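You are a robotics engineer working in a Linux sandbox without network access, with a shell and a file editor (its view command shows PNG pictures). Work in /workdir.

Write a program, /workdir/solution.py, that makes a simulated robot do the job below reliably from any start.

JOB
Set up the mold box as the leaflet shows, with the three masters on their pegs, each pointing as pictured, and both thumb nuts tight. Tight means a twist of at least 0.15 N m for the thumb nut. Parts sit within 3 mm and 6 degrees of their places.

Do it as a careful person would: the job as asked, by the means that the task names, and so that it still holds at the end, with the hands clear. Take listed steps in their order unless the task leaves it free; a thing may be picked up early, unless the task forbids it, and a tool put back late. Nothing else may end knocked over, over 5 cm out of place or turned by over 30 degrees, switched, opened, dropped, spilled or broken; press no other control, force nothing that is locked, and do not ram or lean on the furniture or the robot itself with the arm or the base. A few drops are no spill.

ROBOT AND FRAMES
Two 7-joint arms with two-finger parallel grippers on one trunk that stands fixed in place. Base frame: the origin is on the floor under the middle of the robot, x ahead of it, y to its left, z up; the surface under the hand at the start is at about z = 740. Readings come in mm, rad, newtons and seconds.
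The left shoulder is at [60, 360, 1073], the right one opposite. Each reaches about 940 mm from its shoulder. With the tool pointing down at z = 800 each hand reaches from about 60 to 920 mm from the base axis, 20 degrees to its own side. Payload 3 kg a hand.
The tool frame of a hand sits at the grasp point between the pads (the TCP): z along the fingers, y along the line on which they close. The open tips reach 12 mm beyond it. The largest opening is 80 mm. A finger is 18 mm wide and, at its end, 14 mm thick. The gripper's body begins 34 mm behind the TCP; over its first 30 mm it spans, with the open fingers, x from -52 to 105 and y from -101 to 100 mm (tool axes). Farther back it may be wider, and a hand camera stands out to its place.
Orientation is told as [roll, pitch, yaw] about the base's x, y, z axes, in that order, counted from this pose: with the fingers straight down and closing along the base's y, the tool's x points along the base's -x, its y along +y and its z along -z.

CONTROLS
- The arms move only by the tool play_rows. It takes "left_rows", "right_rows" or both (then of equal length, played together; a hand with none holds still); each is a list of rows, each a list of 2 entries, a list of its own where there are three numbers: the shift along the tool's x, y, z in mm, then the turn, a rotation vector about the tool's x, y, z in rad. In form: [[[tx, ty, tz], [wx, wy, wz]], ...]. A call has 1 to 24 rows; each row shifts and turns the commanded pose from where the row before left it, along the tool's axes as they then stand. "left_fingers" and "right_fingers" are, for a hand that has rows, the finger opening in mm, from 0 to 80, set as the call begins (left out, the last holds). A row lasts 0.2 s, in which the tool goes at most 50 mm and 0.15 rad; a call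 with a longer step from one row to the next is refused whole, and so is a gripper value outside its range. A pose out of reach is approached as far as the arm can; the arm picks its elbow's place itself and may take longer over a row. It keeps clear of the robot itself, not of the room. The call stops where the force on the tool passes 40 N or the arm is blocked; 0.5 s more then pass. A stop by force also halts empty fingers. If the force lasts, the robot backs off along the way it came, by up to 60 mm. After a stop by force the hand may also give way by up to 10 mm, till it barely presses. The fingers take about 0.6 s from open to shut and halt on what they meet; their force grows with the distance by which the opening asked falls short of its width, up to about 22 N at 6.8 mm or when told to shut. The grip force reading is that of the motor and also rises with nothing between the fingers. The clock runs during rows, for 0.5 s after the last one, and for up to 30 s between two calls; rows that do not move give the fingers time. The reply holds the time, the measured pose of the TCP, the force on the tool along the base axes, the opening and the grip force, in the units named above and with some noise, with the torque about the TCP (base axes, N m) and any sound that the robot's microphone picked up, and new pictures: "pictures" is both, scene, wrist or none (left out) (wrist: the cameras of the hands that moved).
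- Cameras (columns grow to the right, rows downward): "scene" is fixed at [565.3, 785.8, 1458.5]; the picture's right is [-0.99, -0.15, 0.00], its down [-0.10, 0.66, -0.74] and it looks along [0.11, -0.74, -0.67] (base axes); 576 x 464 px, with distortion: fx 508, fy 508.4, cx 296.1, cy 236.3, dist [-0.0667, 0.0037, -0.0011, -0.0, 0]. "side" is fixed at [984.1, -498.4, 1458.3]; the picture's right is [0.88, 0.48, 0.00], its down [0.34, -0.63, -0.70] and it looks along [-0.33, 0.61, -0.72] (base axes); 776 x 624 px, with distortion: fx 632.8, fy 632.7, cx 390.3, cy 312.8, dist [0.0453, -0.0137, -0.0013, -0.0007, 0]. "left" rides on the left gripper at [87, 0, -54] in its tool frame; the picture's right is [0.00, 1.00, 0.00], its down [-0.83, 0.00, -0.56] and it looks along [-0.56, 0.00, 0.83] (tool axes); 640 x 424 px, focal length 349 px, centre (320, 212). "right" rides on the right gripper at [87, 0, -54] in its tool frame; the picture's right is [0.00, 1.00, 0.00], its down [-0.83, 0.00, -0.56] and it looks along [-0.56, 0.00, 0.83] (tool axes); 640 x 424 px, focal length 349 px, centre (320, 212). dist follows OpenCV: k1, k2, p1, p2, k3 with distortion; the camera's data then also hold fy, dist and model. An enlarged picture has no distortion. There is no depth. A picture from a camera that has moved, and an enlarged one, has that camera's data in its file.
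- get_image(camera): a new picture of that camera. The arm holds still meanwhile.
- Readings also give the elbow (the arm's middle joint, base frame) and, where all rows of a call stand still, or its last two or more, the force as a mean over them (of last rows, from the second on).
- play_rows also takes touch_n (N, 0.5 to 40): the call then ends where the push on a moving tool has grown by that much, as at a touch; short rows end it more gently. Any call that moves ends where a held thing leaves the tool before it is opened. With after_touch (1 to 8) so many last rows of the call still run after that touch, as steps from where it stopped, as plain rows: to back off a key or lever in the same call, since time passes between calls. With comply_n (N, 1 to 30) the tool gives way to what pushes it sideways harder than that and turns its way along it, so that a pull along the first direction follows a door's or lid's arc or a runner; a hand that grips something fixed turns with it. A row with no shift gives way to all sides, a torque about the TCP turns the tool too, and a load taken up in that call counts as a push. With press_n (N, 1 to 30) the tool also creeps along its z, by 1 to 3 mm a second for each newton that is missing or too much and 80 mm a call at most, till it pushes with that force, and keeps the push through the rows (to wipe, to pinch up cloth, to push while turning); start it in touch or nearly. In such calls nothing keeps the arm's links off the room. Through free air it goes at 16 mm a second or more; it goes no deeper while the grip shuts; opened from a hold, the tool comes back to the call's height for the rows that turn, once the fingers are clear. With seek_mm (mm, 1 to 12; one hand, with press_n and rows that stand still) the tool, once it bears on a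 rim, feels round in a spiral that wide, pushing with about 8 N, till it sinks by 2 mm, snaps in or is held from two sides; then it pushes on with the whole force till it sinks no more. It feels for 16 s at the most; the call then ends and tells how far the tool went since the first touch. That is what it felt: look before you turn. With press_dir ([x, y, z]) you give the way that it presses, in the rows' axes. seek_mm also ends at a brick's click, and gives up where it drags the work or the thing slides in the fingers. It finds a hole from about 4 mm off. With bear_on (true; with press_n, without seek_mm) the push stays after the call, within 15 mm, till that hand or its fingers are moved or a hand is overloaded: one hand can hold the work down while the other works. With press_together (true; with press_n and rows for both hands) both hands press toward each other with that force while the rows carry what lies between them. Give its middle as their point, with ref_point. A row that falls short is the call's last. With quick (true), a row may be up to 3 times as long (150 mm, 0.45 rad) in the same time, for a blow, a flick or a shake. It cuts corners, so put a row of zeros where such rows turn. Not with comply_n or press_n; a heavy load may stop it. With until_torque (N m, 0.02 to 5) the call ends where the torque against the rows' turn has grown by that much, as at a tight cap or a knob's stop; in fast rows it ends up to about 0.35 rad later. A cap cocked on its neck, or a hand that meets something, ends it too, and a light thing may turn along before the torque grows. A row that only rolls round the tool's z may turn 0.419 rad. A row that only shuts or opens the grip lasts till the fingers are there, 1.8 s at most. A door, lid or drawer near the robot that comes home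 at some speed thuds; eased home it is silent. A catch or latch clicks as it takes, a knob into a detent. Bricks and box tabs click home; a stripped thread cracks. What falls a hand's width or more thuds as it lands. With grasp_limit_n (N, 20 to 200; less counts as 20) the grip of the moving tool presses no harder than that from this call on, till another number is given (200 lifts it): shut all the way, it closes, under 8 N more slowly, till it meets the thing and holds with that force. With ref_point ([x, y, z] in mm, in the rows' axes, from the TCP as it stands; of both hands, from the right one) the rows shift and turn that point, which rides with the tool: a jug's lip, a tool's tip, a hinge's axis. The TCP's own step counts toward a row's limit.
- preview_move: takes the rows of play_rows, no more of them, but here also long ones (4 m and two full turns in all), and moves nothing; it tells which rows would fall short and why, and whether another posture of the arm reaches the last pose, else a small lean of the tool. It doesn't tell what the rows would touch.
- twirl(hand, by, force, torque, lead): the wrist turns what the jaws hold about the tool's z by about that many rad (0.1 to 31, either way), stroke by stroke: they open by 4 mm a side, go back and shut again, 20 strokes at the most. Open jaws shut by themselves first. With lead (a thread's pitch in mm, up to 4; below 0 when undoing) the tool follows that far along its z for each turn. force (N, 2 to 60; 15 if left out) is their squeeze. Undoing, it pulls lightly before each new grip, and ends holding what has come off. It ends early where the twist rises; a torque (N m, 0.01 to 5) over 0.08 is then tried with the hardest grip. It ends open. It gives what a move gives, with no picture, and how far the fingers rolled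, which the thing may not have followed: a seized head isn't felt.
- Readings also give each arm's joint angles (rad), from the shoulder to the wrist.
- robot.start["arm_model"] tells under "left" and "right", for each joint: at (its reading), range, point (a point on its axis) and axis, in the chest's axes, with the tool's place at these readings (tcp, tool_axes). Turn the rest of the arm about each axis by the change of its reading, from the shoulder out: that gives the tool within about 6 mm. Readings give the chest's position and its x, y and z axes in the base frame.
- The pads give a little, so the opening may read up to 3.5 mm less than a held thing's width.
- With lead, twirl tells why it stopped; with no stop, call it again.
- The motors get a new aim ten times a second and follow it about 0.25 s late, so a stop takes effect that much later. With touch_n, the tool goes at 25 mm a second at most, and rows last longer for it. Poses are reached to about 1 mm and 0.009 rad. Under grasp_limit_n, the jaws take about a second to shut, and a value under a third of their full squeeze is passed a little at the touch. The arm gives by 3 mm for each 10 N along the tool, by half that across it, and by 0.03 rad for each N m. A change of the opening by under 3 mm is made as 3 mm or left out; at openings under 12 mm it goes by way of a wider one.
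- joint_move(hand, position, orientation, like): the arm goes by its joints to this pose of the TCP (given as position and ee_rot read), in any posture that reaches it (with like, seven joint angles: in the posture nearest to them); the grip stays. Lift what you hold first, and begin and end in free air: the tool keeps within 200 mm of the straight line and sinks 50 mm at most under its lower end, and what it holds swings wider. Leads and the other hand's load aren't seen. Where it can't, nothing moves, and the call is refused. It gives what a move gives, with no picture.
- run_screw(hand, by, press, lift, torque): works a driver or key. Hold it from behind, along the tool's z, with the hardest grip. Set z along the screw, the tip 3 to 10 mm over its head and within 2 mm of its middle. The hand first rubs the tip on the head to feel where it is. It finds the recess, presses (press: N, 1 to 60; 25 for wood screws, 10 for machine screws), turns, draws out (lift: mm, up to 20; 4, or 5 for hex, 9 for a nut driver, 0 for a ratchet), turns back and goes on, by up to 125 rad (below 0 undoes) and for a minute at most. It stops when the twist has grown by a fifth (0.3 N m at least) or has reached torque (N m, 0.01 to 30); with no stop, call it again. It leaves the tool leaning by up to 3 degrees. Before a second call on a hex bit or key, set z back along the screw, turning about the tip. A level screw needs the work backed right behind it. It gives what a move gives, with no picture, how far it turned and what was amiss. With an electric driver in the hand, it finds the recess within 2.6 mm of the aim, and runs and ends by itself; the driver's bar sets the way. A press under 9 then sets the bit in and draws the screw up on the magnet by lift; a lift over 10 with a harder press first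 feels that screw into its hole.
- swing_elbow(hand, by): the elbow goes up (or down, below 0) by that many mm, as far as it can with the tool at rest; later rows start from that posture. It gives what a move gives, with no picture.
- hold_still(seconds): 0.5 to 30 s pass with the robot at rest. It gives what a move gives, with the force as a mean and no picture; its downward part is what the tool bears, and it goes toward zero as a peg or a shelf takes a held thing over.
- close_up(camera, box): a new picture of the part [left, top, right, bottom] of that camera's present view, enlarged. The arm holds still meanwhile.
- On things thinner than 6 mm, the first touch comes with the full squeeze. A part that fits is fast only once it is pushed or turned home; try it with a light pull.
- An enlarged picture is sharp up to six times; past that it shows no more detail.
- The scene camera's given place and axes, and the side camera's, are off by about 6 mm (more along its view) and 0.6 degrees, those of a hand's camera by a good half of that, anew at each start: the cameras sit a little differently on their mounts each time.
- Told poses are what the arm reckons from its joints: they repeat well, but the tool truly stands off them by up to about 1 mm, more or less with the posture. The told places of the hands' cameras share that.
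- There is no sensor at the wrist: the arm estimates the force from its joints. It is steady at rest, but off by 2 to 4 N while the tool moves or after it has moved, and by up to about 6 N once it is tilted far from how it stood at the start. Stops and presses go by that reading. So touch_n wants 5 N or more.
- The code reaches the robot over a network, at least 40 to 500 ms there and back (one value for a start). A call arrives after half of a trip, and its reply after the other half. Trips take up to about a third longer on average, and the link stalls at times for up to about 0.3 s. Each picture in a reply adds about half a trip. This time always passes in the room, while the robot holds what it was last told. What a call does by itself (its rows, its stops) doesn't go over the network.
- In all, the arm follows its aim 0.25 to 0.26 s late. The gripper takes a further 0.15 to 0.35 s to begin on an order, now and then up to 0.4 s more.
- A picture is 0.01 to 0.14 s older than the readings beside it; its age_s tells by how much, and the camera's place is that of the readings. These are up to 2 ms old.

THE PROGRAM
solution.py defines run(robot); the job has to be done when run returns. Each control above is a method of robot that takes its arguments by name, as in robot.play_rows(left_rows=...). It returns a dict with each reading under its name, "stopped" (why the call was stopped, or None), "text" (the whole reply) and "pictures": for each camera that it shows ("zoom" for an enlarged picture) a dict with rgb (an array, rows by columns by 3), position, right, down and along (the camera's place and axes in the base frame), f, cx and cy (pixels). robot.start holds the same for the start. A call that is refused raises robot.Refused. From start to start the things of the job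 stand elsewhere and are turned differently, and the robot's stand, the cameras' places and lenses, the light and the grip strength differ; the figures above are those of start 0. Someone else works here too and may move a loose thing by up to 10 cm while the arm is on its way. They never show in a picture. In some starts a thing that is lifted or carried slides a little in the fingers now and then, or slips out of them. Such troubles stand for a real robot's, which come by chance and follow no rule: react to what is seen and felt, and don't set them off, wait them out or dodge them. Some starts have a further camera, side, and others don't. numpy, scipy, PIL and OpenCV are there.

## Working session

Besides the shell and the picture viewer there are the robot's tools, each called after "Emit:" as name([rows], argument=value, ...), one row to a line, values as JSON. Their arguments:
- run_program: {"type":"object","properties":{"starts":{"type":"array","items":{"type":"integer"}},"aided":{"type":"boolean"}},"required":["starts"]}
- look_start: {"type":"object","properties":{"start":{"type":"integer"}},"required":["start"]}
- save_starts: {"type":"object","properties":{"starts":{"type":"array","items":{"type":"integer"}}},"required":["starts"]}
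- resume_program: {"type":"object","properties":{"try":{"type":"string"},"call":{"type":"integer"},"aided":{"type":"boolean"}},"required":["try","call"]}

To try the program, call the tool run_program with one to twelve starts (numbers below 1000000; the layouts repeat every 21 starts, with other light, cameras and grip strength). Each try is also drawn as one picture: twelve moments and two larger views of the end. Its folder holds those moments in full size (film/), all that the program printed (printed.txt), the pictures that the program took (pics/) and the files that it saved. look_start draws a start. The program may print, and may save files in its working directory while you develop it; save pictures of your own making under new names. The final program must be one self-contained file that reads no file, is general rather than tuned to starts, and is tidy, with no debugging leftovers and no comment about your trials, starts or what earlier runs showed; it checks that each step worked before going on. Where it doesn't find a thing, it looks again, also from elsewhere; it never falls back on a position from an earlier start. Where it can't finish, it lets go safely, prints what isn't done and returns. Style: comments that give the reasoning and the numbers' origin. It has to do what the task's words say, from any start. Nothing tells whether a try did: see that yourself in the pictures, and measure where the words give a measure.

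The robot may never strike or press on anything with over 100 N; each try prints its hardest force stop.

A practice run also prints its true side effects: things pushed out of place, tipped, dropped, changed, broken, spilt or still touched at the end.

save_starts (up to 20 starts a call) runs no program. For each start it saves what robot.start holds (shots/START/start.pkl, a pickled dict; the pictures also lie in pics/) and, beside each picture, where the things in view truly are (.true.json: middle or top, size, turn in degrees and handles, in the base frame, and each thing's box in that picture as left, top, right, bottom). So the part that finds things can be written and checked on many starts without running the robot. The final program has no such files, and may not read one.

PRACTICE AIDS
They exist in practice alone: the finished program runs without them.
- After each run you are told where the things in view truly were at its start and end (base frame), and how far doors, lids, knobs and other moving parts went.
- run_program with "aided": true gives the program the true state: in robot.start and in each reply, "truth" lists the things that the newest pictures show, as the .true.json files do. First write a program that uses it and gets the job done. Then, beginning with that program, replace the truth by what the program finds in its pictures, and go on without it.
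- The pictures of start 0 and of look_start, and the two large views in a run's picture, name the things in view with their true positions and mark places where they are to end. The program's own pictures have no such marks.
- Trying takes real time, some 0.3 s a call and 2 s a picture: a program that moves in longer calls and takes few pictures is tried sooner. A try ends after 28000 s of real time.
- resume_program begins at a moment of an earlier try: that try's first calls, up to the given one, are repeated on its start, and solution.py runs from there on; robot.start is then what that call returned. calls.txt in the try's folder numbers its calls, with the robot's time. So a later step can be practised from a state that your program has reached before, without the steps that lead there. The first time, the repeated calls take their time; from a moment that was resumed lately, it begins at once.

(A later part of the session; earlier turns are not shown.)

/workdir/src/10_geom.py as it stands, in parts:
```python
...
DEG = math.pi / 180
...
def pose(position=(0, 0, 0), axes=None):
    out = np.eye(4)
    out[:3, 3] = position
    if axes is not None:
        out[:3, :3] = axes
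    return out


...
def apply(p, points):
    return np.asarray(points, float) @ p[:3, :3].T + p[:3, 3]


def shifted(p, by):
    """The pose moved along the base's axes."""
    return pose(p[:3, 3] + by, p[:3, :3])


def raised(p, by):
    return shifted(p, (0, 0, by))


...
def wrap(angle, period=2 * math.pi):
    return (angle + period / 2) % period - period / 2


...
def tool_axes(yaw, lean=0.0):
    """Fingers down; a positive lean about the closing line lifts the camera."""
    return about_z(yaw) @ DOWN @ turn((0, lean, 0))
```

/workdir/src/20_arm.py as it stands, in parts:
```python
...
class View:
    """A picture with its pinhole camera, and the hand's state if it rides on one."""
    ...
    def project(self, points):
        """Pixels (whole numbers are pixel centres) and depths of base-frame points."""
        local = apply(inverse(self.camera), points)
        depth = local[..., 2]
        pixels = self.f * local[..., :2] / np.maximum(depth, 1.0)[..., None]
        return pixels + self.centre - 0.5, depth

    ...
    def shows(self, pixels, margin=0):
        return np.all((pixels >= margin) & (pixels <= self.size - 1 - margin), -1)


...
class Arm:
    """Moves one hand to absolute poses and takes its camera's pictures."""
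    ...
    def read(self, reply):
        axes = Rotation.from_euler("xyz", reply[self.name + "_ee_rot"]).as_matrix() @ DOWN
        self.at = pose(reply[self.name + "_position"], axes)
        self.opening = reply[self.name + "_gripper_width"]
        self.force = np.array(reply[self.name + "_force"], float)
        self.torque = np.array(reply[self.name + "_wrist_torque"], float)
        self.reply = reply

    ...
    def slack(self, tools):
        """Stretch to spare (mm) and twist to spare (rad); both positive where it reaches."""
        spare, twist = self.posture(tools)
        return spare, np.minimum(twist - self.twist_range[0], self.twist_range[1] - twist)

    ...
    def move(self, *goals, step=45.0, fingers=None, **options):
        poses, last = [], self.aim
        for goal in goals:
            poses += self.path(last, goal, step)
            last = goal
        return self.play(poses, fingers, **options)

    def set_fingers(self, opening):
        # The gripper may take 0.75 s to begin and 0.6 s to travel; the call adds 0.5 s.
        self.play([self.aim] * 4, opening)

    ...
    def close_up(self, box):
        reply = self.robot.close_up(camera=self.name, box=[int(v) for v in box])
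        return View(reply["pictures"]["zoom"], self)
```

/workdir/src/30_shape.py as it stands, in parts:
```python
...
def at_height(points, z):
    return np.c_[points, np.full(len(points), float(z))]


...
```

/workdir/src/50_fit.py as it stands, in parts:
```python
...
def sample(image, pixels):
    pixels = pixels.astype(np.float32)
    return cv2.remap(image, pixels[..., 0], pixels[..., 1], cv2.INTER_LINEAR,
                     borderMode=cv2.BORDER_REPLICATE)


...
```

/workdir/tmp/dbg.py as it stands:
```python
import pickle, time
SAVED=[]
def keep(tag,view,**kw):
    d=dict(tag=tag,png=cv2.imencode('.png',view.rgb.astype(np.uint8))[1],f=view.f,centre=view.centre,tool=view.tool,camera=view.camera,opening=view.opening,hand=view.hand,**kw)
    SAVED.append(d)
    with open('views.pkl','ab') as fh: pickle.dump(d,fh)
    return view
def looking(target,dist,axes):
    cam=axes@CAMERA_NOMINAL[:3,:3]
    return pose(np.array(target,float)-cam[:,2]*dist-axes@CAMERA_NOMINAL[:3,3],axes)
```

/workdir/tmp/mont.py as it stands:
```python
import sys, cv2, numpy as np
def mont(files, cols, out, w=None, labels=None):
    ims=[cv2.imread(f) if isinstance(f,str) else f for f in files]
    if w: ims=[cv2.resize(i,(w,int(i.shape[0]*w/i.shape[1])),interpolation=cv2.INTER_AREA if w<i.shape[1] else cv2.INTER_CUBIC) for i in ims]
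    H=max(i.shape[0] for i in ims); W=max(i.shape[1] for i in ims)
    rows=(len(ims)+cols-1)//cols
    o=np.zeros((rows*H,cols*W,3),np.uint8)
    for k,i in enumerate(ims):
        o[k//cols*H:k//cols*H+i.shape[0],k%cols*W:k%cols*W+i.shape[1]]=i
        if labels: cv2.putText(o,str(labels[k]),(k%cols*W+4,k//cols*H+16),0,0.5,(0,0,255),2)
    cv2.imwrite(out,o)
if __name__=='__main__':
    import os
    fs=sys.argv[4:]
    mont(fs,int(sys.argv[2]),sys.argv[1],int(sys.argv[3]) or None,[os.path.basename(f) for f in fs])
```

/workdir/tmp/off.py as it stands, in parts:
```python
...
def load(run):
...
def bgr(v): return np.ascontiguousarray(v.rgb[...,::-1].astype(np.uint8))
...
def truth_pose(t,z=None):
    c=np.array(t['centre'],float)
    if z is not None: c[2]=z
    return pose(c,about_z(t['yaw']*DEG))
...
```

View /workdir/tmp/m1.png

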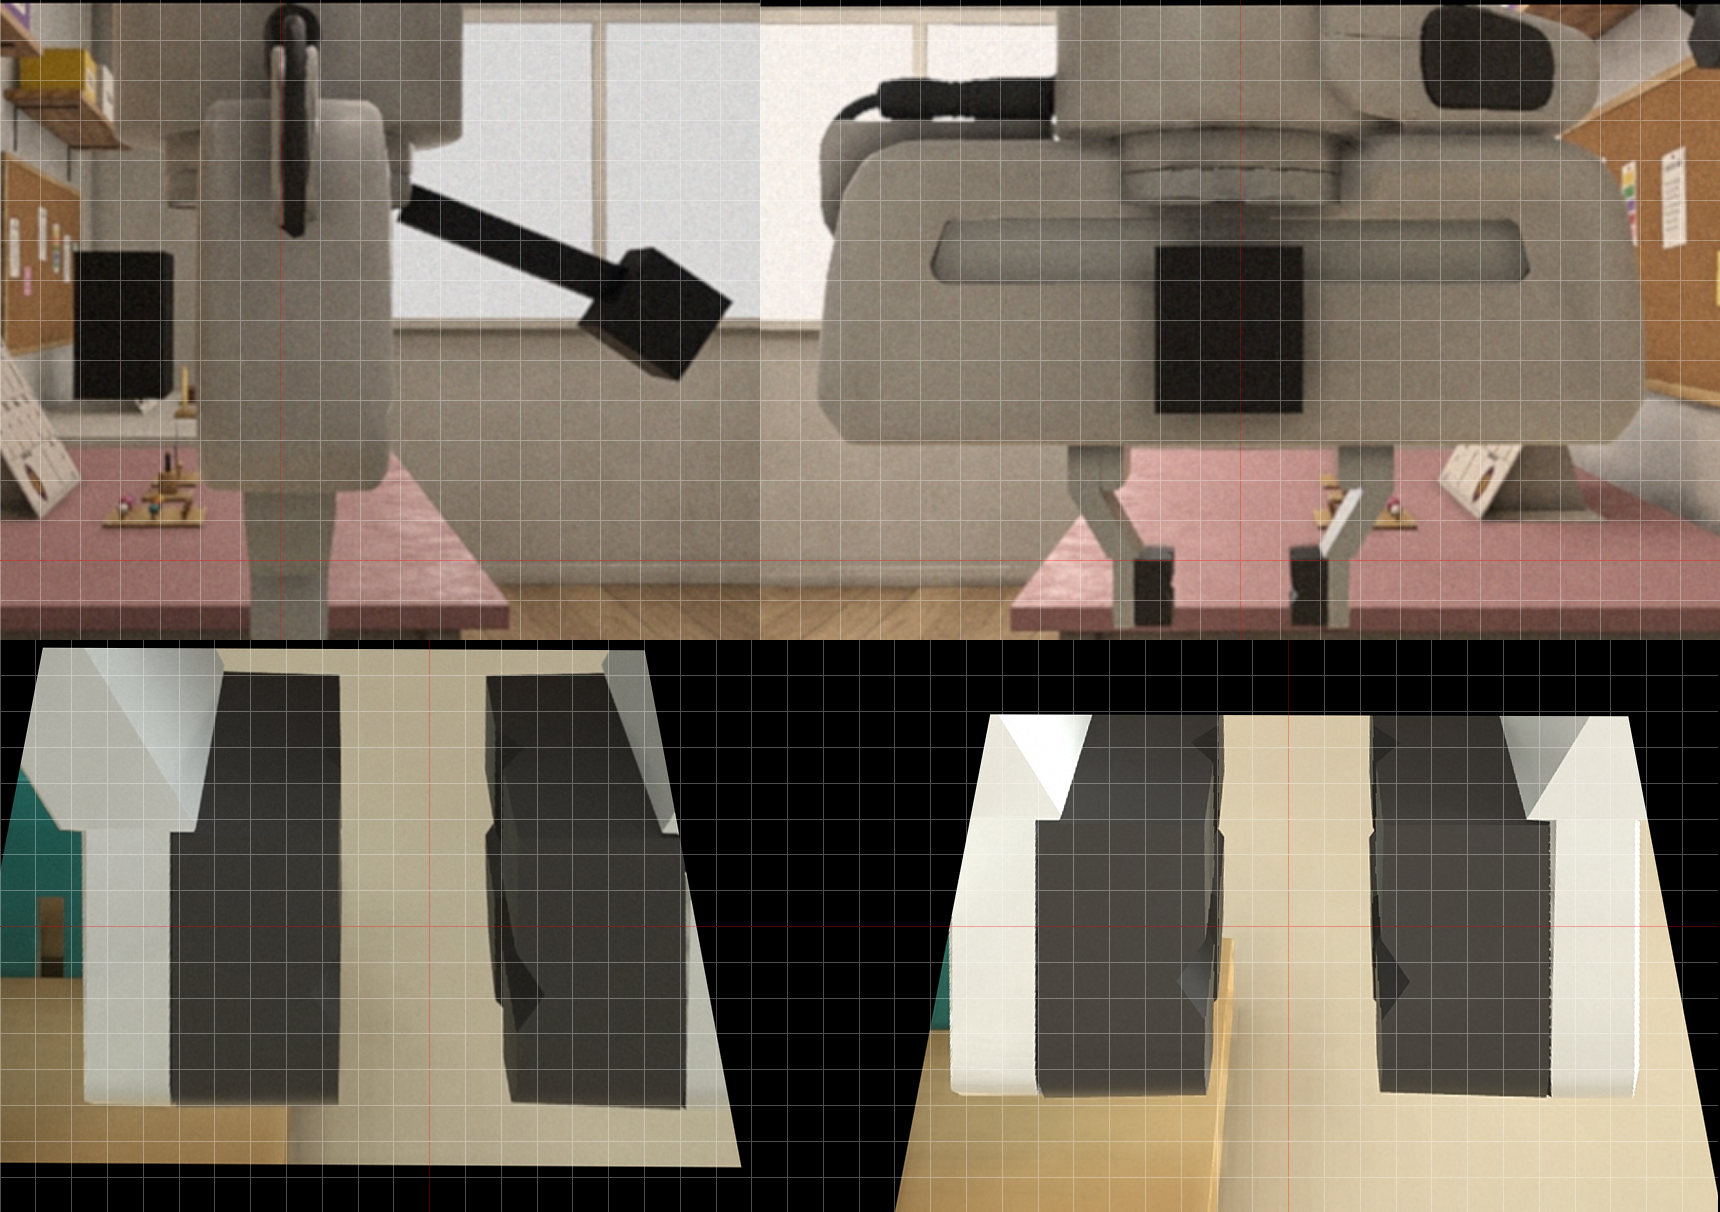

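```bash
cd /workdir; cat > tmp/col.py <<'E'
exec(open('/workdir/tmp/off.py').read())
import json,collections
class Fake: pass
S=collections.defaultdict(list); tabs=[]
for s in range(40):
    r=Fake(); r.start=pickle.load(open(f'/workdir/shots/{s}/start.pkl','rb'))
    for h in ('left','right'):
        a=Arm(r,h); v=View(r.start['pictures'][h],a)
        T=json.load(open(f'/workdir/shots/{s}/pics/000_{h}.true.json'))['things']
        X,Y=np.meshgrid(np.arange(560,860,5.),np.arange(-500,600,5.)); px=v.project(np.stack([X,Y,0*X+740],-1).reshape(-1,3))[0]; px=px[v.shows(px)&(px[:,1]<300)]
        c=sample(v.rgb,px[None])[0]; m=np.median(c,0)
        tab=np.median(c[np.abs(np.log((c[:,0]+1)/(c[:,2]+1))-0.22)<0.2][c[np.abs(np.log((c[:,0]+1)/(c[:,2]+1))-0.22)<0.2].mean(1)>110],0); tabs.append(tab)
        for t in T:
            if t['tilt']>8 or t['name']=='leaflet': continue
            n=t['name']; P=truth_pose(t,t['foot_top_z'][1])
            loc={'mold base':[(u,w,-63) for u in (-17,17,-75,75) for w in (-18,18)],'thumb nut':at_height(arc(7.5,count=12),0),'clamp bar':[(u,0,0) for u in (-30,-20,20,30)],
                 'short wall':[(u,0,-8) for u in (-20,0,20)],'long wall':[(u,0,-8) for u in (-40,0,40)]}.get(n,at_height(arc(2,count=8),0))
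            px=v.project(apply(P,loc))[0]
            if not np.all(v.shows(px)&(px[:,1]<300)): continue
            S[n].append(np.median(sample(v.rgb,px[None])[0],0)/tab)
            if n=='long wall':
                px=v.project(apply(P,[(u,-14,-40) for u in (-50,0,50)]))[0]; S['wood'].append(np.median(sample(v.rgb,px[None])[0],0)/tab)
            if n=='mold base':
                px=v.project(apply(P,[(-36,-53,-63)]))[0]; S['tri'].append(sample(v.rgb,px[None])[0,0]/tab)
tabs=np.array(tabs); pc=lambda a: np.percentile(a,[0,5,50,95,100]).round(2)
print('table G',pc(tabs[:,1]),'R/G',pc(tabs[:,0]/tabs[:,1]),'B/G',pc(tabs[:,2]/tabs[:,1]))
for n,c in S.items():
    c=np.array(c); hsv=cv2.cvtColor(c[None].astype(np.float32),cv2.COLOR_RGB2HSV)[0]
    print(f'{n:13s}',len(c),'H',pc((hsv[:,0]+60)%360-60).round(0),'S',pc(hsv[:,1]),'V',pc(hsv[:,2]))
E
python3 tmp/col.py
```

```text
table G [118.28 120.9  147.9  172.37 199.46] R/G [0.93 1.04 1.08 1.15 1.18] B/G [0.77 0.78 0.83 0.89 0.92]
mold base     38 H [221. 222. 227. 234. 242.] S [0.09 0.12 0.16 0.2  0.22] V [0.36 0.38 0.45 0.54 0.6 ]
tri           38 H [ 10.  15.  23. 236. 266.] S [0.1  0.14 0.55 0.75 0.76] V [0.42 0.44 0.89 1.04 1.05]
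heart master  47 H [-6. -6. -4. -1.  8.] S [0.58 0.7  0.75 0.78 0.79] V [0.49 0.73 0.85 0.96 0.98]
star master   51 H [41. 48. 49. 50. 51.] S [0.33 0.59 0.75 0.8  0.81] V [0.74 0.96 1.08 1.25 1.28]
drop master   36 H [221. 222. 222. 224. 228.] S [0.31 0.57 0.73 0.76 0.76] V [0.72 0.85 0.99 1.21 1.3 ]
short wall    73 H [ 37. 221. 227. 235. 240.] S [0.04 0.07 0.1  0.14 0.27] V [0.46 0.86 1.12 1.33 1.38]
long wall     65 H [ 46. 184. 186. 189. 190.] S [0.03 0.52 0.66 0.7  0.73] V [0.54 0.58 0.66 0.85 0.88]
wood          65 H [ 27.  33.  38.  50. 227.] S [0.06 0.14 0.25 0.3  0.33] V [0.53 0.65 0.73 0.83 1.3 ]
clamp bar     83 H [-43.  32. 226. 244. 263.] S [0.01 0.02 0.15 0.21 0.26] V [0.23 0.25 0.3  0.59 0.91]
thumb nut     98 H [32. 36. 40. 43. 58.] S [0.03 0.49 0.69 0.78 0.8 ] V [0.55 0.59 0.67 0.81 0.91]
```

```bash
cd /workdir; cat > tmp/e2.py <<'E'
def log(*a):
    with open('log.txt','a') as fh: print(*a,file=fh)
def run(robot):
    np.set_printoptions(precision=2,suppress=True,linewidth=200)
    T=robot.start['truth']
    L=Arm(robot,'left'); R=Arm(robot,'right')
    def shot(a,tag,**kw):
        rep=robot.get_image(camera=a.name); return keep(tag,View(rep['pictures'][a.name],a),all=rep['truth'],**kw)
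    for a in (L,R): keep('start',View(robot.start['pictures'][a.name],a),all=T)
    def park(a): a.move(pose((380,400*a.side,1070),tool_axes(0)))
    for a,ys in ((L,(90,330)),(R,(-110,-330))):
        if a is L: park(R)
        for x,y,lean in ((520,ys[0],.15),(680,ys[0],0),(680,ys[1],0),(520,ys[1],.15)):
            a.move(pose((x,y,1080),tool_axes(0,lean))); v=shot(a,'survey')
            if a is L and x==680 and y==90: keep('leafz',a.close_up([40,140,340,339]))
        park(a)
    last=L
    def use(a):
        nonlocal last
        if a is not last: park(last)
        last=a
    loose=[t for t in T if 'wall' not in t['name'] and 'leaf' not in t['name'] and 'base' not in t['name']]
    loose.sort(key=lambda t:t['centre'][1])
    for t in loose:
        c=np.array(t['centre']); a=L if c[1]>0 else R; use(a)
        b=math.atan2(*(c[:2]-a.shoulder[:2])[::-1])
        for off in (-40,40):
            for lean,d in ((0,210),(-.2,230),(-.3,280),(-.4,330)):
                P=looking(c,d,tool_axes(b+off*DEG,lean))
                if a.slack(P)[0]>10: break
            a.move(P); shot(a,'close',truth=t)
    log('views done',a.reply['clock'])
    def now(t,v):
        c=[u for u in v.all if u['name']==t['name']] if hasattr(v,'all') else []
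    def tru(a,t,c):
        rep=robot.get_image(camera=a.name); cs=[u for u in rep['truth'] if u['name']==t['name']]
        u=min(cs,key=lambda u:np.linalg.norm(np.array(u['centre'])-c)) if cs else None
        keep('carry',View(rep['pictures'][a.name],a),all=rep['truth'],truth=u)
        return u
    walls=[t for t in T if 'wall' in t['name']][:2]
    for t in [t for t in loose if t['tilt']==0][::2]+walls:
        c=np.array(t['centre']); a=L if c[1]>0 else R
        n=t['name']; yaw=t['yaw']*DEG+(math.pi/2 if n in('star master','heart master') else 0)
        if 'nut' in n: yaw=0
        b=math.atan2(*(c[:2]-a.shoulder[:2])[::-1]); yaw=b+wrap(yaw-b,math.pi)
        top=t['foot_top_z'][1]
        G=pose((c[0],c[1],top+1.5),tool_axes(yaw))
        if a.slack(G)[0]<10: continue
        use(a); a.move(raised(G,120),fingers=25 if 'wall' in n else 48)
        u=tru(a,t,c)
        if u is None or np.linalg.norm(np.array(u['centre'])-c)>3: log(n,'MOVED',t,u); continue
        s=a.move(G,step=20)
        if s: log(n,'stop going down',s); a.move(raised(G,120)); continue
        a.set_fingers(0); w=a.opening
        s=a.move(raised(G,100),step=25); u=tru(a,t,c+(0,0,100)); log(n,'w',w,a.opening,s,u and (np.array(u['centre'])-a.at[:3,3]+G[:3,3]-c,u['yaw']-t['yaw'],u['tilt']))
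        if not s:
            s=a.move(shifted(G,(-100,0,100)),shifted(G,(0,0,100)),step=25) or a.move(raised(G,12),step=25)
            u=tru(a,t,c+(0,0,12)); log('    ',a.opening,s,u and (np.array(u['centre'])-a.at[:3,3]+G[:3,3]-c,u['yaw']-t['yaw'],u['tilt']))
        if s: log(a.reply['text'][:150]); continue
        s=a.move(G,step=2,touch_n=8); log('    down',s,a.at[:3,3]-G[:3,3],a.force)
        a.set_fingers(25 if 'wall' in n else 48); a.move(raised(G,120))
E
cat src/10_geom.py src/20_arm.py tmp/dbg.py tmp/e2.py > solution.py
```

```text
(no output)
```

Emit:
run_program(starts=[0,1,2,3,5,7,10,12,13,14,16,18], aided=true)

```text
start 0: the program ran to its end; ended at 150 s after 86 calls; force stops 0; side effects: none; picture: runs/006_start0/film.png
truly, at the start (base frame, mm): mold base middle [761.0, 103.0, 779.0], turned -96.0 degrees; heart master middle [795.0, -42.0, 756.0], turned -73.0 degrees; star master middle [646.0, 175.0, 748.0], turned 4.0 degrees; drop master middle [587.0, 175.0, 748.0], turned 78.0 degrees; short wall middle [674.0, 340.0, 769.0], turned -90.0 degrees; long wall middle [728.0, 340.0, 769.0], turned -90.0 degrees; clamp bar middle [760.0, -148.0, 758.0], turned -51.0 degrees; short wall middle [782.0, 340.0, 769.0], turned -90.0 degrees; long wall middle [836.0, 340.0, 769.0], turned -90.0 degrees; clamp bar middle [643.0, -103.0, 751.0], turned -137.0 degrees; thumb nut middle [838.0, -208.0, 755.0], turned -38.0 degrees; thumb nut middle [879.0, 81.0, 747.0], turned 65.0 degrees
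truly, at the end (base frame, mm): mold base middle [761.0, 103.0, 779.0], turned -96.0 degrees; heart master middle [795.0, -42.0, 756.0], turned -73.0 degrees; star master middle [646.0, 175.0, 748.0], turned 4.0 degrees; drop master middle [588.0, 176.0, 748.0], turned 78.0 degrees; short wall middle [674.0, 341.0, 769.0], turned -90.0 degrees; long wall middle [728.0, 340.0, 769.0], turned -90.0 degrees; clamp bar middle [760.0, -148.0, 758.0], turned -51.0 degrees; short wall middle [782.0, 340.0, 769.0], turned -90.0 degrees; long wall middle [836.0, 340.0, 769.0], turned -90.0 degrees; clamp bar middle [643.0, -103.0, 751.0], turned -137.0 degrees; thumb nut middle [838.0, -208.0, 755.0], turned -38.0 degrees; thumb nut middle [879.0, 81.0, 747.0], turned 65.0 degrees; leaflet middle [1048.0, 148.0, 873.0], turned -92.0 degrees

start 1: the program ran to its end; ended at 146 s after 100 calls; force stops 0; side effects: none; picture: runs/006_start1/film.png
truly, at the start (base frame, mm): mold base middle [608.0, 104.0, 779.0], turned 142.0 degrees; heart master middle [480.0, -87.0, 748.0], turned 144.0 degrees; star master middle [812.0, 20.0, 748.0], turned 123.0 degrees; drop master middle [771.0, -261.0, 748.0], turned -61.0 degrees; short wall middle [624.0, 340.0, 769.0], turned -90.0 degrees; long wall middle [678.0, 340.0, 769.0], turned -90.0 degrees; clamp bar middle [752.0, -164.0, 759.0], turned 38.0 degrees; short wall middle [732.0, 340.0, 769.0], turned -90.0 degrees; long wall middle [786.0, 340.0, 769.0], turned -90.0 degrees; clamp bar middle [603.0, -238.0, 750.0], turned -67.0 degrees; thumb nut middle [660.0, -127.0, 755.0], turned -124.0 degrees; thumb nut middle [606.0, -74.0, 755.0], turned -70.0 degrees
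truly, at the end (base frame, mm): mold base middle [608.0, 104.0, 779.0], turned 142.0 degrees; heart master middle [479.0, -87.0, 748.0], turned 144.0 degrees; star master middle [812.0, 20.0, 748.0], turned 123.0 degrees; drop master middle [771.0, -261.0, 748.0], turned -61.0 degrees; short wall middle [624.0, 340.0, 769.0], turned -90.0 degrees; long wall middle [675.0, 340.0, 769.0], turned -90.0 degrees; clamp bar middle [752.0, -164.0, 759.0], turned 38.0 degrees; short wall middle [732.0, 340.0, 769.0], turned -90.0 degrees; long wall middle [786.0, 340.0, 769.0], turned -90.0 degrees; clamp bar middle [603.0, -238.0, 750.0], turned -67.0 degrees; thumb nut middle [660.0, -127.0, 755.0], turned -124.0 degrees; thumb nut middle [606.0, -74.0, 755.0], turned -70.0 degrees

start 2: the program ran to its end; ended at 177 s after 124 calls; force stops 0; side effects: none; picture: runs/006_start2/film.png
truly, at the start (base frame, mm): mold base middle [742.0, 201.0, 779.0], turned 104.0 degrees; heart master middle [889.0, -55.0, 748.0], turned -6.0 degrees; star master middle [563.0, 251.0, 748.0], turned 146.0 degrees; drop master middle [590.0, 94.0, 748.0], turned 50.0 degrees; short wall middle [674.0, 440.0, 769.0], turned -90.0 degrees; long wall middle [728.0, 440.0, 769.0], turned -90.0 degrees; clamp bar middle [714.0, -144.0, 747.0], turned -14.0 degrees; short wall middle [782.0, 440.0, 769.0], turned -90.0 degrees; long wall middle [836.0, 440.0, 769.0], turned -90.0 degrees; clamp bar middle [900.0, 195.0, 747.0], turned 90.0 degrees; thumb nut middle [528.0, -14.0, 747.0], turned -54.0 degrees; thumb nut middle [724.0, -28.0, 755.0], turned -163.0 degrees
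truly, at the end (base frame, mm): mold base middle [742.0, 201.0, 779.0], turned 104.0 degrees; heart master middle [889.0, -55.0, 748.0], turned -6.0 degrees; star master middle [564.0, 251.0, 748.0], turned 147.0 degrees; drop master middle [590.0, 94.0, 748.0], turned 50.0 degrees; short wall middle [674.0, 440.0, 769.0], turned -90.0 degrees; long wall middle [728.0, 440.0, 769.0], turned -90.0 degrees; clamp bar middle [715.0, -144.0, 747.0], turned -13.0 degrees; short wall middle [782.0, 440.0, 769.0], turned -90.0 degrees; long wall middle [836.0, 440.0, 769.0], turned -90.0 degrees; clamp bar middle [900.0, 195.0, 747.0], turned 90.0 degrees; thumb nut middle [528.0, -14.0, 747.0], turned -54.0 degrees; thumb nut middle [724.0, -28.0, 755.0], turned -158.0 degrees; leaflet middle [1053.0, 197.0, 873.0], turned -82.0 degrees

start 3: the program ran to its end; ended at 113 s after 86 calls; force stops 0; side effects: none; picture: runs/006_start3/film.png
truly, at the start (base frame, mm): mold base middle [643.0, 49.0, 779.0], turned 6.0 degrees; heart master middle [546.0, -238.0, 748.0], turned -67.0 degrees; star master middle [640.0, -300.0, 748.0], turned 20.0 degrees; drop master middle [700.0, -83.0, 754.0], turned -149.0 degrees; short wall middle [624.0, 290.0, 769.0], turned -90.0 degrees; long wall middle [678.0, 290.0, 769.0], turned -90.0 degrees; clamp bar middle [664.0, -147.0, 758.0], turned 169.0 degrees; short wall middle [732.0, 290.0, 769.0], turned -90.0 degrees; long wall middle [786.0, 290.0, 769.0], turned -90.0 degrees; clamp bar middle [815.0, -274.0, 750.0], turned -164.0 degrees; thumb nut middle [509.0, -177.0, 747.0], turned -28.0 degrees; thumb nut middle [856.0, -218.0, 747.0], turned 158.0 degrees
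truly, at the end (base frame, mm): mold base middle [643.0, 49.0, 779.0], turned 6.0 degrees; heart master middle [546.0, -238.0, 748.0], turned -67.0 degrees; star master middle [640.0, -300.0, 748.0], turned 20.0 degrees; drop master middle [700.0, -83.0, 754.0], turned -149.0 degrees; short wall middle [624.0, 290.0, 769.0], turned -90.0 degrees; long wall middle [678.0, 290.0, 769.0], turned -90.0 degrees; clamp bar middle [664.0, -147.0, 758.0], turned 169.0 degrees; short wall middle [732.0, 290.0, 769.0], turned -90.0 degrees; long wall middle [786.0, 290.0, 769.0], turned -90.0 degrees; clamp bar middle [815.0, -274.0, 750.0], turned -164.0 degrees; thumb nut middle [509.0, -177.0, 747.0], turned -28.0 degrees; thumb nut middle [856.0, -218.0, 747.0], turned 158.0 degrees; leaflet middle [1001.0, 63.0, 873.0], turned -95.0 degrees

start 5: the program ran to its end; ended at 185 s after 112 calls; force stops 0; side effects: none; picture: runs/006_start5/film.png
truly, at the start (base frame, mm): mold base middle [831.0, 151.0, 779.0], turned -76.0 degrees; heart master middle [652.0, 131.0, 748.0], turned -68.0 degrees; star master middle [588.0, 140.0, 748.0], turned 83.0 degrees; drop master middle [863.0, -156.0, 756.0], turned -64.0 degrees; short wall middle [724.0, 390.0, 769.0], turned -90.0 degrees; long wall middle [778.0, 390.0, 769.0], turned -90.0 degrees; clamp bar middle [802.0, -206.0, 751.0], turned -77.0 degrees; short wall middle [832.0, 390.0, 769.0], turned -90.0 degrees; long wall middle [886.0, 390.0, 769.0], turned -90.0 degrees; clamp bar middle [722.0, -228.0, 747.0], turned -65.0 degrees; thumb nut middle [685.0, 206.0, 747.0], turned -139.0 degrees; thumb nut middle [620.0, -52.0, 747.0], turned 94.0 degrees
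truly, at the end (base frame, mm): mold base middle [831.0, 151.0, 779.0], turned -76.0 degrees; heart master middle [652.0, 131.0, 748.0], turned -68.0 degrees; star master middle [588.0, 140.0, 748.0], turned 82.0 degrees; drop master middle [863.0, -156.0, 756.0], turned -64.0 degrees; short wall middle [724.0, 389.0, 769.0], turned -90.0 degrees; long wall middle [778.0, 390.0, 769.0], turned -90.0 degrees; clamp bar middle [802.0, -206.0, 751.0], turned -77.0 degrees; short wall middle [832.0, 390.0, 769.0], turned -90.0 degrees; long wall middle [886.0, 390.0, 769.0], turned -90.0 degrees; clamp bar middle [723.0, -228.0, 747.0], turned -65.0 degrees; thumb nut middle [685.0, 206.0, 747.0], turned -139.0 degrees; thumb nut middle [619.0, -51.0, 747.0], turned 94.0 degrees

start 7: the program ran to its end; ended at 189 s after 108 calls; force stops 0; side effects: none; picture: runs/006_start7/film.png
truly, at the start (base frame, mm): mold base middle [752.0, 104.0, 779.0], turned 83.0 degrees; heart master middle [715.0, -44.0, 756.0], turned -58.0 degrees; star master middle [527.0, 47.0, 748.0], turned 21.0 degrees; drop master middle [640.0, -132.0, 752.0], turned 147.0 degrees; short wall middle [674.0, 340.0, 769.0], turned -90.0 degrees; long wall middle [728.0, 340.0, 769.0], turned -90.0 degrees; clamp bar middle [593.0, -222.0, 747.0], turned 104.0 degrees; short wall middle [782.0, 340.0, 769.0], turned -90.0 degrees; long wall middle [836.0, 340.0, 769.0], turned -90.0 degrees; clamp bar middle [688.0, -274.0, 747.0], turned -118.0 degrees; thumb nut middle [636.0, -4.0, 747.0], turned -4.0 degrees; thumb nut middle [697.0, -137.0, 755.0], turned 41.0 degrees
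truly, at the end (base frame, mm): mold base middle [752.0, 104.0, 779.0], turned 83.0 degrees; heart master middle [715.0, -44.0, 756.0], turned -58.0 degrees; star master middle [527.0, 47.0, 748.0], turned 21.0 degrees; drop master middle [640.0, -132.0, 752.0], turned 147.0 degrees; short wall middle [677.0, 339.0, 769.0], turned -90.0 degrees; long wall middle [617.0, 340.0, 742.0], turned -93.0 degrees; clamp bar middle [593.0, -222.0, 747.0], turned 104.0 degrees; short wall middle [782.0, 340.0, 769.0], turned -90.0 degrees; long wall middle [836.0, 340.0, 769.0], turned -90.0 degrees; clamp bar middle [662.0, -330.0, 747.0], turned -105.0 degrees; thumb nut middle [636.0, -3.0, 747.0], turned -4.0 degrees; thumb nut middle [696.0, -136.0, 755.0], turned 41.0 degrees

start 10: the program ran to its end; ended at 138 s after 92 calls; force stops 1, the hardest at 56 N; side effects: none; picture: runs/006_start10/film.png
truly, at the start (base frame, mm): mold base middle [562.0, 49.0, 779.0], turned -63.0 degrees; heart master middle [836.0, -1.0, 748.0], turned -43.0 degrees; star master middle [726.0, -317.0, 748.0], turned 69.0 degrees; drop master middle [717.0, -251.0, 756.0], turned 84.0 degrees; short wall middle [624.0, 290.0, 769.0], turned -90.0 degrees; long wall middle [678.0, 290.0, 769.0], turned -90.0 degrees; clamp bar middle [570.0, -230.0, 747.0], turned -104.0 degrees; short wall middle [732.0, 290.0, 769.0], turned -90.0 degrees; long wall middle [786.0, 290.0, 769.0], turned -90.0 degrees; clamp bar middle [751.0, -127.0, 756.0], turned 81.0 degrees; thumb nut middle [686.0, -188.0, 755.0], turned -159.0 degrees; thumb nut middle [801.0, 98.0, 747.0], turned 133.0 degrees; leaflet middle [986.0, 31.0, 873.0], turned -93.0 degrees
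truly, at the end (base frame, mm): mold base middle [562.0, 49.0, 779.0], turned -63.0 degrees; heart master middle [836.0, -1.0, 748.0], turned -43.0 degrees; star master middle [726.0, -317.0, 748.0], turned 70.0 degrees; drop master middle [717.0, -251.0, 756.0], turned 84.0 degrees; short wall middle [624.0, 290.0, 769.0], turned -90.0 degrees; long wall middle [678.0, 290.0, 769.0], turned -90.0 degrees; clamp bar middle [570.0, -230.0, 747.0], turned -104.0 degrees; short wall middle [732.0, 290.0, 769.0], turned -90.0 degrees; long wall middle [786.0, 290.0, 769.0], turned -90.0 degrees; clamp bar middle [751.0, -127.0, 756.0], turned 81.0 degrees; thumb nut middle [686.0, -188.0, 755.0], turned -159.0 degrees; thumb nut middle [801.0, 98.0, 747.0], turned 133.0 degrees; leaflet middle [986.0, 31.0, 873.0], turned -93.0 degrees

start 12: the program ran to its end; ended at 157 s after 112 calls; force stops 0; side effects: none; picture: runs/006_start12/film.png
truly, at the start (base frame, mm): mold base middle [741.0, 210.0, 779.0], turned -85.0 degrees; heart master middle [776.0, -130.0, 752.0], turned 67.0 degrees; star master middle [555.0, 107.0, 748.0], turned -56.0 degrees; drop master middle [582.0, 170.0, 748.0], turned 53.0 degrees; short wall middle [624.0, 440.0, 769.0], turned -90.0 degrees; long wall middle [678.0, 440.0, 769.0], turned -90.0 degrees; clamp bar middle [547.0, -131.0, 747.0], turned 154.0 degrees; short wall middle [732.0, 440.0, 769.0], turned -90.0 degrees; long wall middle [786.0, 440.0, 769.0], turned -90.0 degrees; clamp bar middle [531.0, 27.0, 747.0], turned 133.0 degrees; thumb nut middle [812.0, 64.0, 750.0], turned -159.0 degrees; thumb nut middle [870.0, -106.0, 747.0], turned 34.0 degrees
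truly, at the end (base frame, mm): mold base middle [741.0, 210.0, 779.0], turned -85.0 degrees; heart master middle [776.0, -130.0, 752.0], turned 67.0 degrees; star master middle [555.0, 107.0, 748.0], turned -56.0 degrees; drop master middle [581.0, 170.0, 748.0], turned 53.0 degrees; short wall middle [624.0, 440.0, 769.0], turned -90.0 degrees; long wall middle [704.0, 441.0, 756.0], turned -89.0 degrees; clamp bar middle [547.0, -132.0, 747.0], turned 154.0 degrees; short wall middle [732.0, 440.0, 769.0], turned -90.0 degrees; long wall middle [786.0, 440.0, 769.0], turned -90.0 degrees; clamp bar middle [532.0, 27.0, 747.0], turned 133.0 degrees; thumb nut middle [812.0, 64.0, 750.0], turned -159.0 degrees; thumb nut middle [870.0, -106.0, 747.0], turned 34.0 degrees; leaflet middle [947.0, 148.0, 873.0], turned -85.0 degrees

start 13: the program ran to its end; ended at 196 s after 124 calls; force stops 0; side effects: none; picture: runs/006_start13/film.png
truly, at the start (base frame, mm): mold base middle [785.0, 21.0, 779.0], turned 173.0 degrees; heart master middle [623.0, -259.0, 748.0], turned -161.0 degrees; star master middle [567.0, -208.0, 748.0], turned 110.0 degrees; drop master middle [692.0, -136.0, 756.0], turned -100.0 degrees; short wall middle [674.0, 290.0, 769.0], turned -90.0 degrees; long wall middle [728.0, 290.0, 769.0], turned -90.0 degrees; clamp bar middle [586.0, -104.0, 747.0], turned -142.0 degrees; short wall middle [782.0, 290.0, 769.0], turned -90.0 degrees; long wall middle [836.0, 290.0, 769.0], turned -90.0 degrees; clamp bar middle [892.0, -240.0, 747.0], turned 89.0 degrees; thumb nut middle [715.0, -202.0, 755.0], turned -27.0 degrees; thumb nut middle [600.0, 112.0, 747.0], turned 110.0 degrees
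truly, at the end (base frame, mm): mold base middle [785.0, 21.0, 779.0], turned 173.0 degrees; heart master middle [623.0, -257.0, 748.0], turned -160.0 degrees; star master middle [567.0, -207.0, 748.0], turned 109.0 degrees; drop master middle [691.0, -137.0, 756.0], turned -100.0 degrees; short wall middle [674.0, 290.0, 769.0], turned -90.0 degrees; long wall middle [728.0, 290.0, 769.0], turned -90.0 degrees; clamp bar middle [586.0, -104.0, 747.0], turned -142.0 degrees; short wall middle [782.0, 290.0, 769.0], turned -90.0 degrees; long wall middle [836.0, 290.0, 769.0], turned -90.0 degrees; clamp bar middle [892.0, -240.0, 747.0], turned 89.0 degrees; thumb nut middle [715.0, -202.0, 755.0], turned -27.0 degrees; thumb nut middle [601.0, 112.0, 747.0], turned 111.0 degrees

start 14: the program ran to its end; ended at 205 s after 112 calls; force stops 0; side effects: none; picture: runs/006_start14/film.png
truly, at the start (base frame, mm): mold base middle [529.0, 310.0, 779.0], turned -91.0 degrees; heart master middle [578.0, -74.0, 753.0], turned 85.0 degrees; star master middle [664.0, 197.0, 748.0], turned 170.0 degrees; drop master middle [714.0, -215.0, 748.0], turned 56.0 degrees; short wall middle [624.0, 390.0, 769.0], turned -90.0 degrees; long wall middle [678.0, 390.0, 769.0], turned -90.0 degrees; clamp bar middle [749.0, 64.0, 747.0], turned 74.0 degrees; short wall middle [732.0, 390.0, 769.0], turned -90.0 degrees; long wall middle [786.0, 390.0, 769.0], turned -90.0 degrees; clamp bar middle [579.0, 68.0, 747.0], turned -10.0 degrees; thumb nut middle [826.0, -160.0, 747.0], turned 142.0 degrees; thumb nut middle [544.0, -60.0, 747.0], turned 167.0 degrees
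truly, at the end (base frame, mm): mold base middle [529.0, 310.0, 779.0], turned -91.0 degrees; heart master middle [578.0, -74.0, 753.0], turned 85.0 degrees; star master middle [664.0, 197.0, 748.0], turned 170.0 degrees; drop master middle [714.0, -213.0, 748.0], turned 56.0 degrees; short wall middle [624.0, 390.0, 769.0], turned -90.0 degrees; long wall middle [678.0, 390.0, 769.0], turned -90.0 degrees; clamp bar middle [749.0, 64.0, 747.0], turned 74.0 degrees; short wall middle [732.0, 390.0, 769.0], turned -90.0 degrees; long wall middle [786.0, 390.0, 769.0], turned -90.0 degrees; clamp bar middle [579.0, 67.0, 747.0], turned -10.0 degrees; thumb nut middle [826.0, -160.0, 747.0], turned 142.0 degrees; thumb nut middle [544.0, -61.0, 747.0], turned 166.0 degrees; leaflet middle [968.0, 137.0, 873.0], turned -89.0 degrees

start 16: the program ran to its end; ended at 110 s after 66 calls; force stops 1, the hardest at 40 N; side effects: none; picture: runs/006_start16/film.png
truly, at the start (base frame, mm): mold base middle [590.0, 180.0, 779.0], turned -13.0 degrees; heart master middle [767.0, 57.0, 756.0], turned -116.0 degrees; star master middle [871.0, -51.0, 748.0], turned 48.0 degrees; drop master middle [818.0, 0.0, 753.0], turned 179.0 degrees; short wall middle [624.0, 440.0, 769.0], turned -90.0 degrees; long wall middle [678.0, 440.0, 769.0], turned -90.0 degrees; clamp bar middle [563.0, -4.0, 747.0], turned 95.0 degrees; short wall middle [732.0, 440.0, 769.0], turned -90.0 degrees; long wall middle [786.0, 440.0, 769.0], turned -90.0 degrees; clamp bar middle [677.0, -143.0, 751.0], turned 47.0 degrees; thumb nut middle [705.0, -24.0, 755.0], turned 73.0 degrees; thumb nut middle [766.0, 108.0, 747.0], turned -156.0 degrees
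truly, at the end (base frame, mm):

start 18: the program ran to its end; ended at 144 s after 110 calls; force stops 0; side effects: none; picture: runs/006_start18/film.png
truly, at the start (base frame, mm): mold base middle [738.0, 11.0, 779.0], turned 116.0 degrees; heart master middle [714.0, -190.0, 756.0], turned 96.0 degrees; star master middle [501.0, -164.0, 748.0], turned 10.0 degrees; drop master middle [744.0, -316.0, 756.0], turned -113.0 degrees; short wall middle [624.0, 240.0, 769.0], turned -90.0 degrees; long wall middle [678.0, 240.0, 769.0], turned -90.0 degrees; clamp bar middle [528.0, -243.0, 747.0], turned -2.0 degrees; short wall middle [732.0, 240.0, 769.0], turned -90.0 degrees; long wall middle [786.0, 240.0, 769.0], turned -90.0 degrees; clamp bar middle [530.0, -61.0, 747.0], turned 48.0 degrees; thumb nut middle [620.0, -406.0, 747.0], turned 116.0 degrees; thumb nut middle [855.0, -266.0, 747.0], turned 19.0 degrees
truly, at the end (base frame, mm): mold base middle [738.0, 11.0, 779.0], turned 116.0 degrees; heart master middle [714.0, -189.0, 756.0], turned 95.0 degrees; star master middle [501.0, -164.0, 748.0], turned 10.0 degrees; drop master middle [744.0, -316.0, 756.0], turned -113.0 degrees; short wall middle [624.0, 239.0, 769.0], turned -90.0 degrees; long wall middle [678.0, 240.0, 769.0], turned -90.0 degrees; clamp bar middle [528.0, -243.0, 747.0], turned -2.0 degrees; short wall middle [732.0, 240.0, 769.0], turned -90.0 degrees; long wall middle [786.0, 240.0, 769.0], turned -90.0 degrees; clamp bar middle [529.0, -61.0, 747.0], turned 48.0 degrees; thumb nut middle [621.0, -406.0, 747.0], turned 115.0 degrees; thumb nut middle [855.0, -266.0, 747.0], turned 19.0 degrees; leaflet middle [1019.0, -29.0, 873.0], turned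 -84.0 degrees
```

```bash
cd /workdir; for s in 0 1 2 3 5 7 10 12 13 14 16 18; do echo "== $s"; grep -v "views done" runs/006_start$s/log.txt | sed 's/array//g; s/  */ /g' | awk '{printf "%s |", $0} /down|MOVED|stop/ {print ""}' | cut -c1-330 | grep -v -E "^[a-z ]+ w [0-9. ]+None \(\(\[[-0-9., ]+\]\), -?[01].0, [01]\) \| [0-9.]+ None \(\(\[[-0-9., ]+\]\), -?[01].0, [01]\) \| down None"; done
```

```text
== 0
== 1
== 2
clamp bar w 19.5 19.2 None (([ 0.5, 0. , -4.1]), 1.0, 1) | 19.2 None (([ 0.4, -0.4, -4.3]), 1.0, 0) | down stopped in row 6 (right hand): the force on the tool changed by as much as was asked; the commanded pose now lies on the row's line, as far along as the tool got [ 0.9 -0.4 4.7] [-0.5 -1.2 0.6] |
thumb nut w 22.6 22.6 None (([ 0.9, -0.1, 0.4]), 4.0, 0) | 22.6 None (([ 0.1, 0.3, -0.6]), 5.0, 0) | down None [-0.3 -0.2 1. ] [0. 0.7 1.2] |
== 3
== 5
== 7
clamp bar w 0.0 0.0 None (([ -26.2, -55.8, -100.8]), 13.0, 0) | 0.0 None (([-26.3, -55.5, -12.7]), 13.0, 0) | down None [0.4 0.1 0.5] [0.9 0.2 0.5] |
long wall w 4.5 4.5 None (([0.6, 0.1, 0.7]), 0.0, 0) | 0.0 stopped in row 7 (left hand): the held thing left the tool; the commanded pose is now the measured one (([136.3, -0.9, -99.6]), 0.0, 0) |
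clock: 188.2 |left_position: [699.7, 340.9, 894.1] |left_ee_rot: [-0.002, 0.0, -1.571] |left_force: [-1.5, -0.6, 0.9] |left_wrist_torque: [0.04, -0.01, 0. |
== 10
clamp bar stop going down stopped in row 6 (right hand): the force on the tool passed its limit at 56 N (the readings are from after the stop); the commanded pose is now the measured one |
== 12
long wall w 4.3 4.3 None (([ 0.7, -2. , 0.5]), 0.0, 1) | 4.3 None (([ 0. , -2.4, 0.5]), 1.0, 1) | down stopped in row 5 (left hand): the force on the tool changed by as much as was asked; the commanded pose now lies on the row's line, as far along as the tool got [-1.3 2.3 8.3] [ 0. -0.3 -1. ] |
== 13
== 14
== 16
clamp bar stop going down stopped in row 6 (right hand): the force on the tool passed its limit at 40 N (the readings are from after the stop); the commanded pose is now the measured one |
thumb nut w 22.6 0.0 stopped in row 4 (left hand): the held thing left the tool; the commanded pose is now the measured one None |
clock: 104.5 |left_position: [766.1, 109.3, 831.4] |left_ee_rot: [0.0, 0.002, 0.0] |left_force: [-1.1, 0.3, -0.3] |left_wrist_torque: [0.02, -0.04, 0.0] |l |short wall MOVED {'name': 'short wall', 'centre': [624.0, 440.0, 769.0], 'size': [110.0, 5.0, 48.0], 'yaw': -90.0, 'tilt': 0, 'foot_top_z': [745.0, 793.0]} None |
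long wall MOVED {'name': 'long wall', 'centre': [678.0, 440.0, 769.0], 'size': [180.0, 5.0, 48.0], 'yaw': -90.0, 'tilt': 0, 'foot_top_z': [745.0, 793.0]} None |
== 18
```

```bash
cd /workdir; tail -8 runs/006_start16/calls.txt; ls runs/006_start16/film; python3 - <<'E'
exec(open('/workdir/tmp/off.py').read())
V=load('006_start16'); c=[v for v in V if v.tag=='carry']
W=load('006_start7'); d=[v for v in W if v.tag=='carry']
fs=sorted(glob.glob('/workdir/runs/006_start16/film/*'))
mont([bgr(v) for v in c[-4:]]+fs[-2:]+[bgr(v) for v in d[-2:]],4,'/workdir/tmp/m1.png',400)
print([len(v.all) for v in c])
E
```

```text
59 101.3 s play_rows
60 103.2 s play_rows
61 104.5 s play_rows
62 104.7 s get_image
63 108.1 s play_rows
64 108.2 s get_image
65 109.4 s play_rows
66 109.6 s get_image
00_0s.png
01_12s.png
02_20s.png
03_33s.png
04_40s.png
05_53s.png
06_60s.png
07_76s.png
08_83s.png
09_95s.png
10_101s.png
11_110s.png
[12, 13, 0, 0, 0]
```

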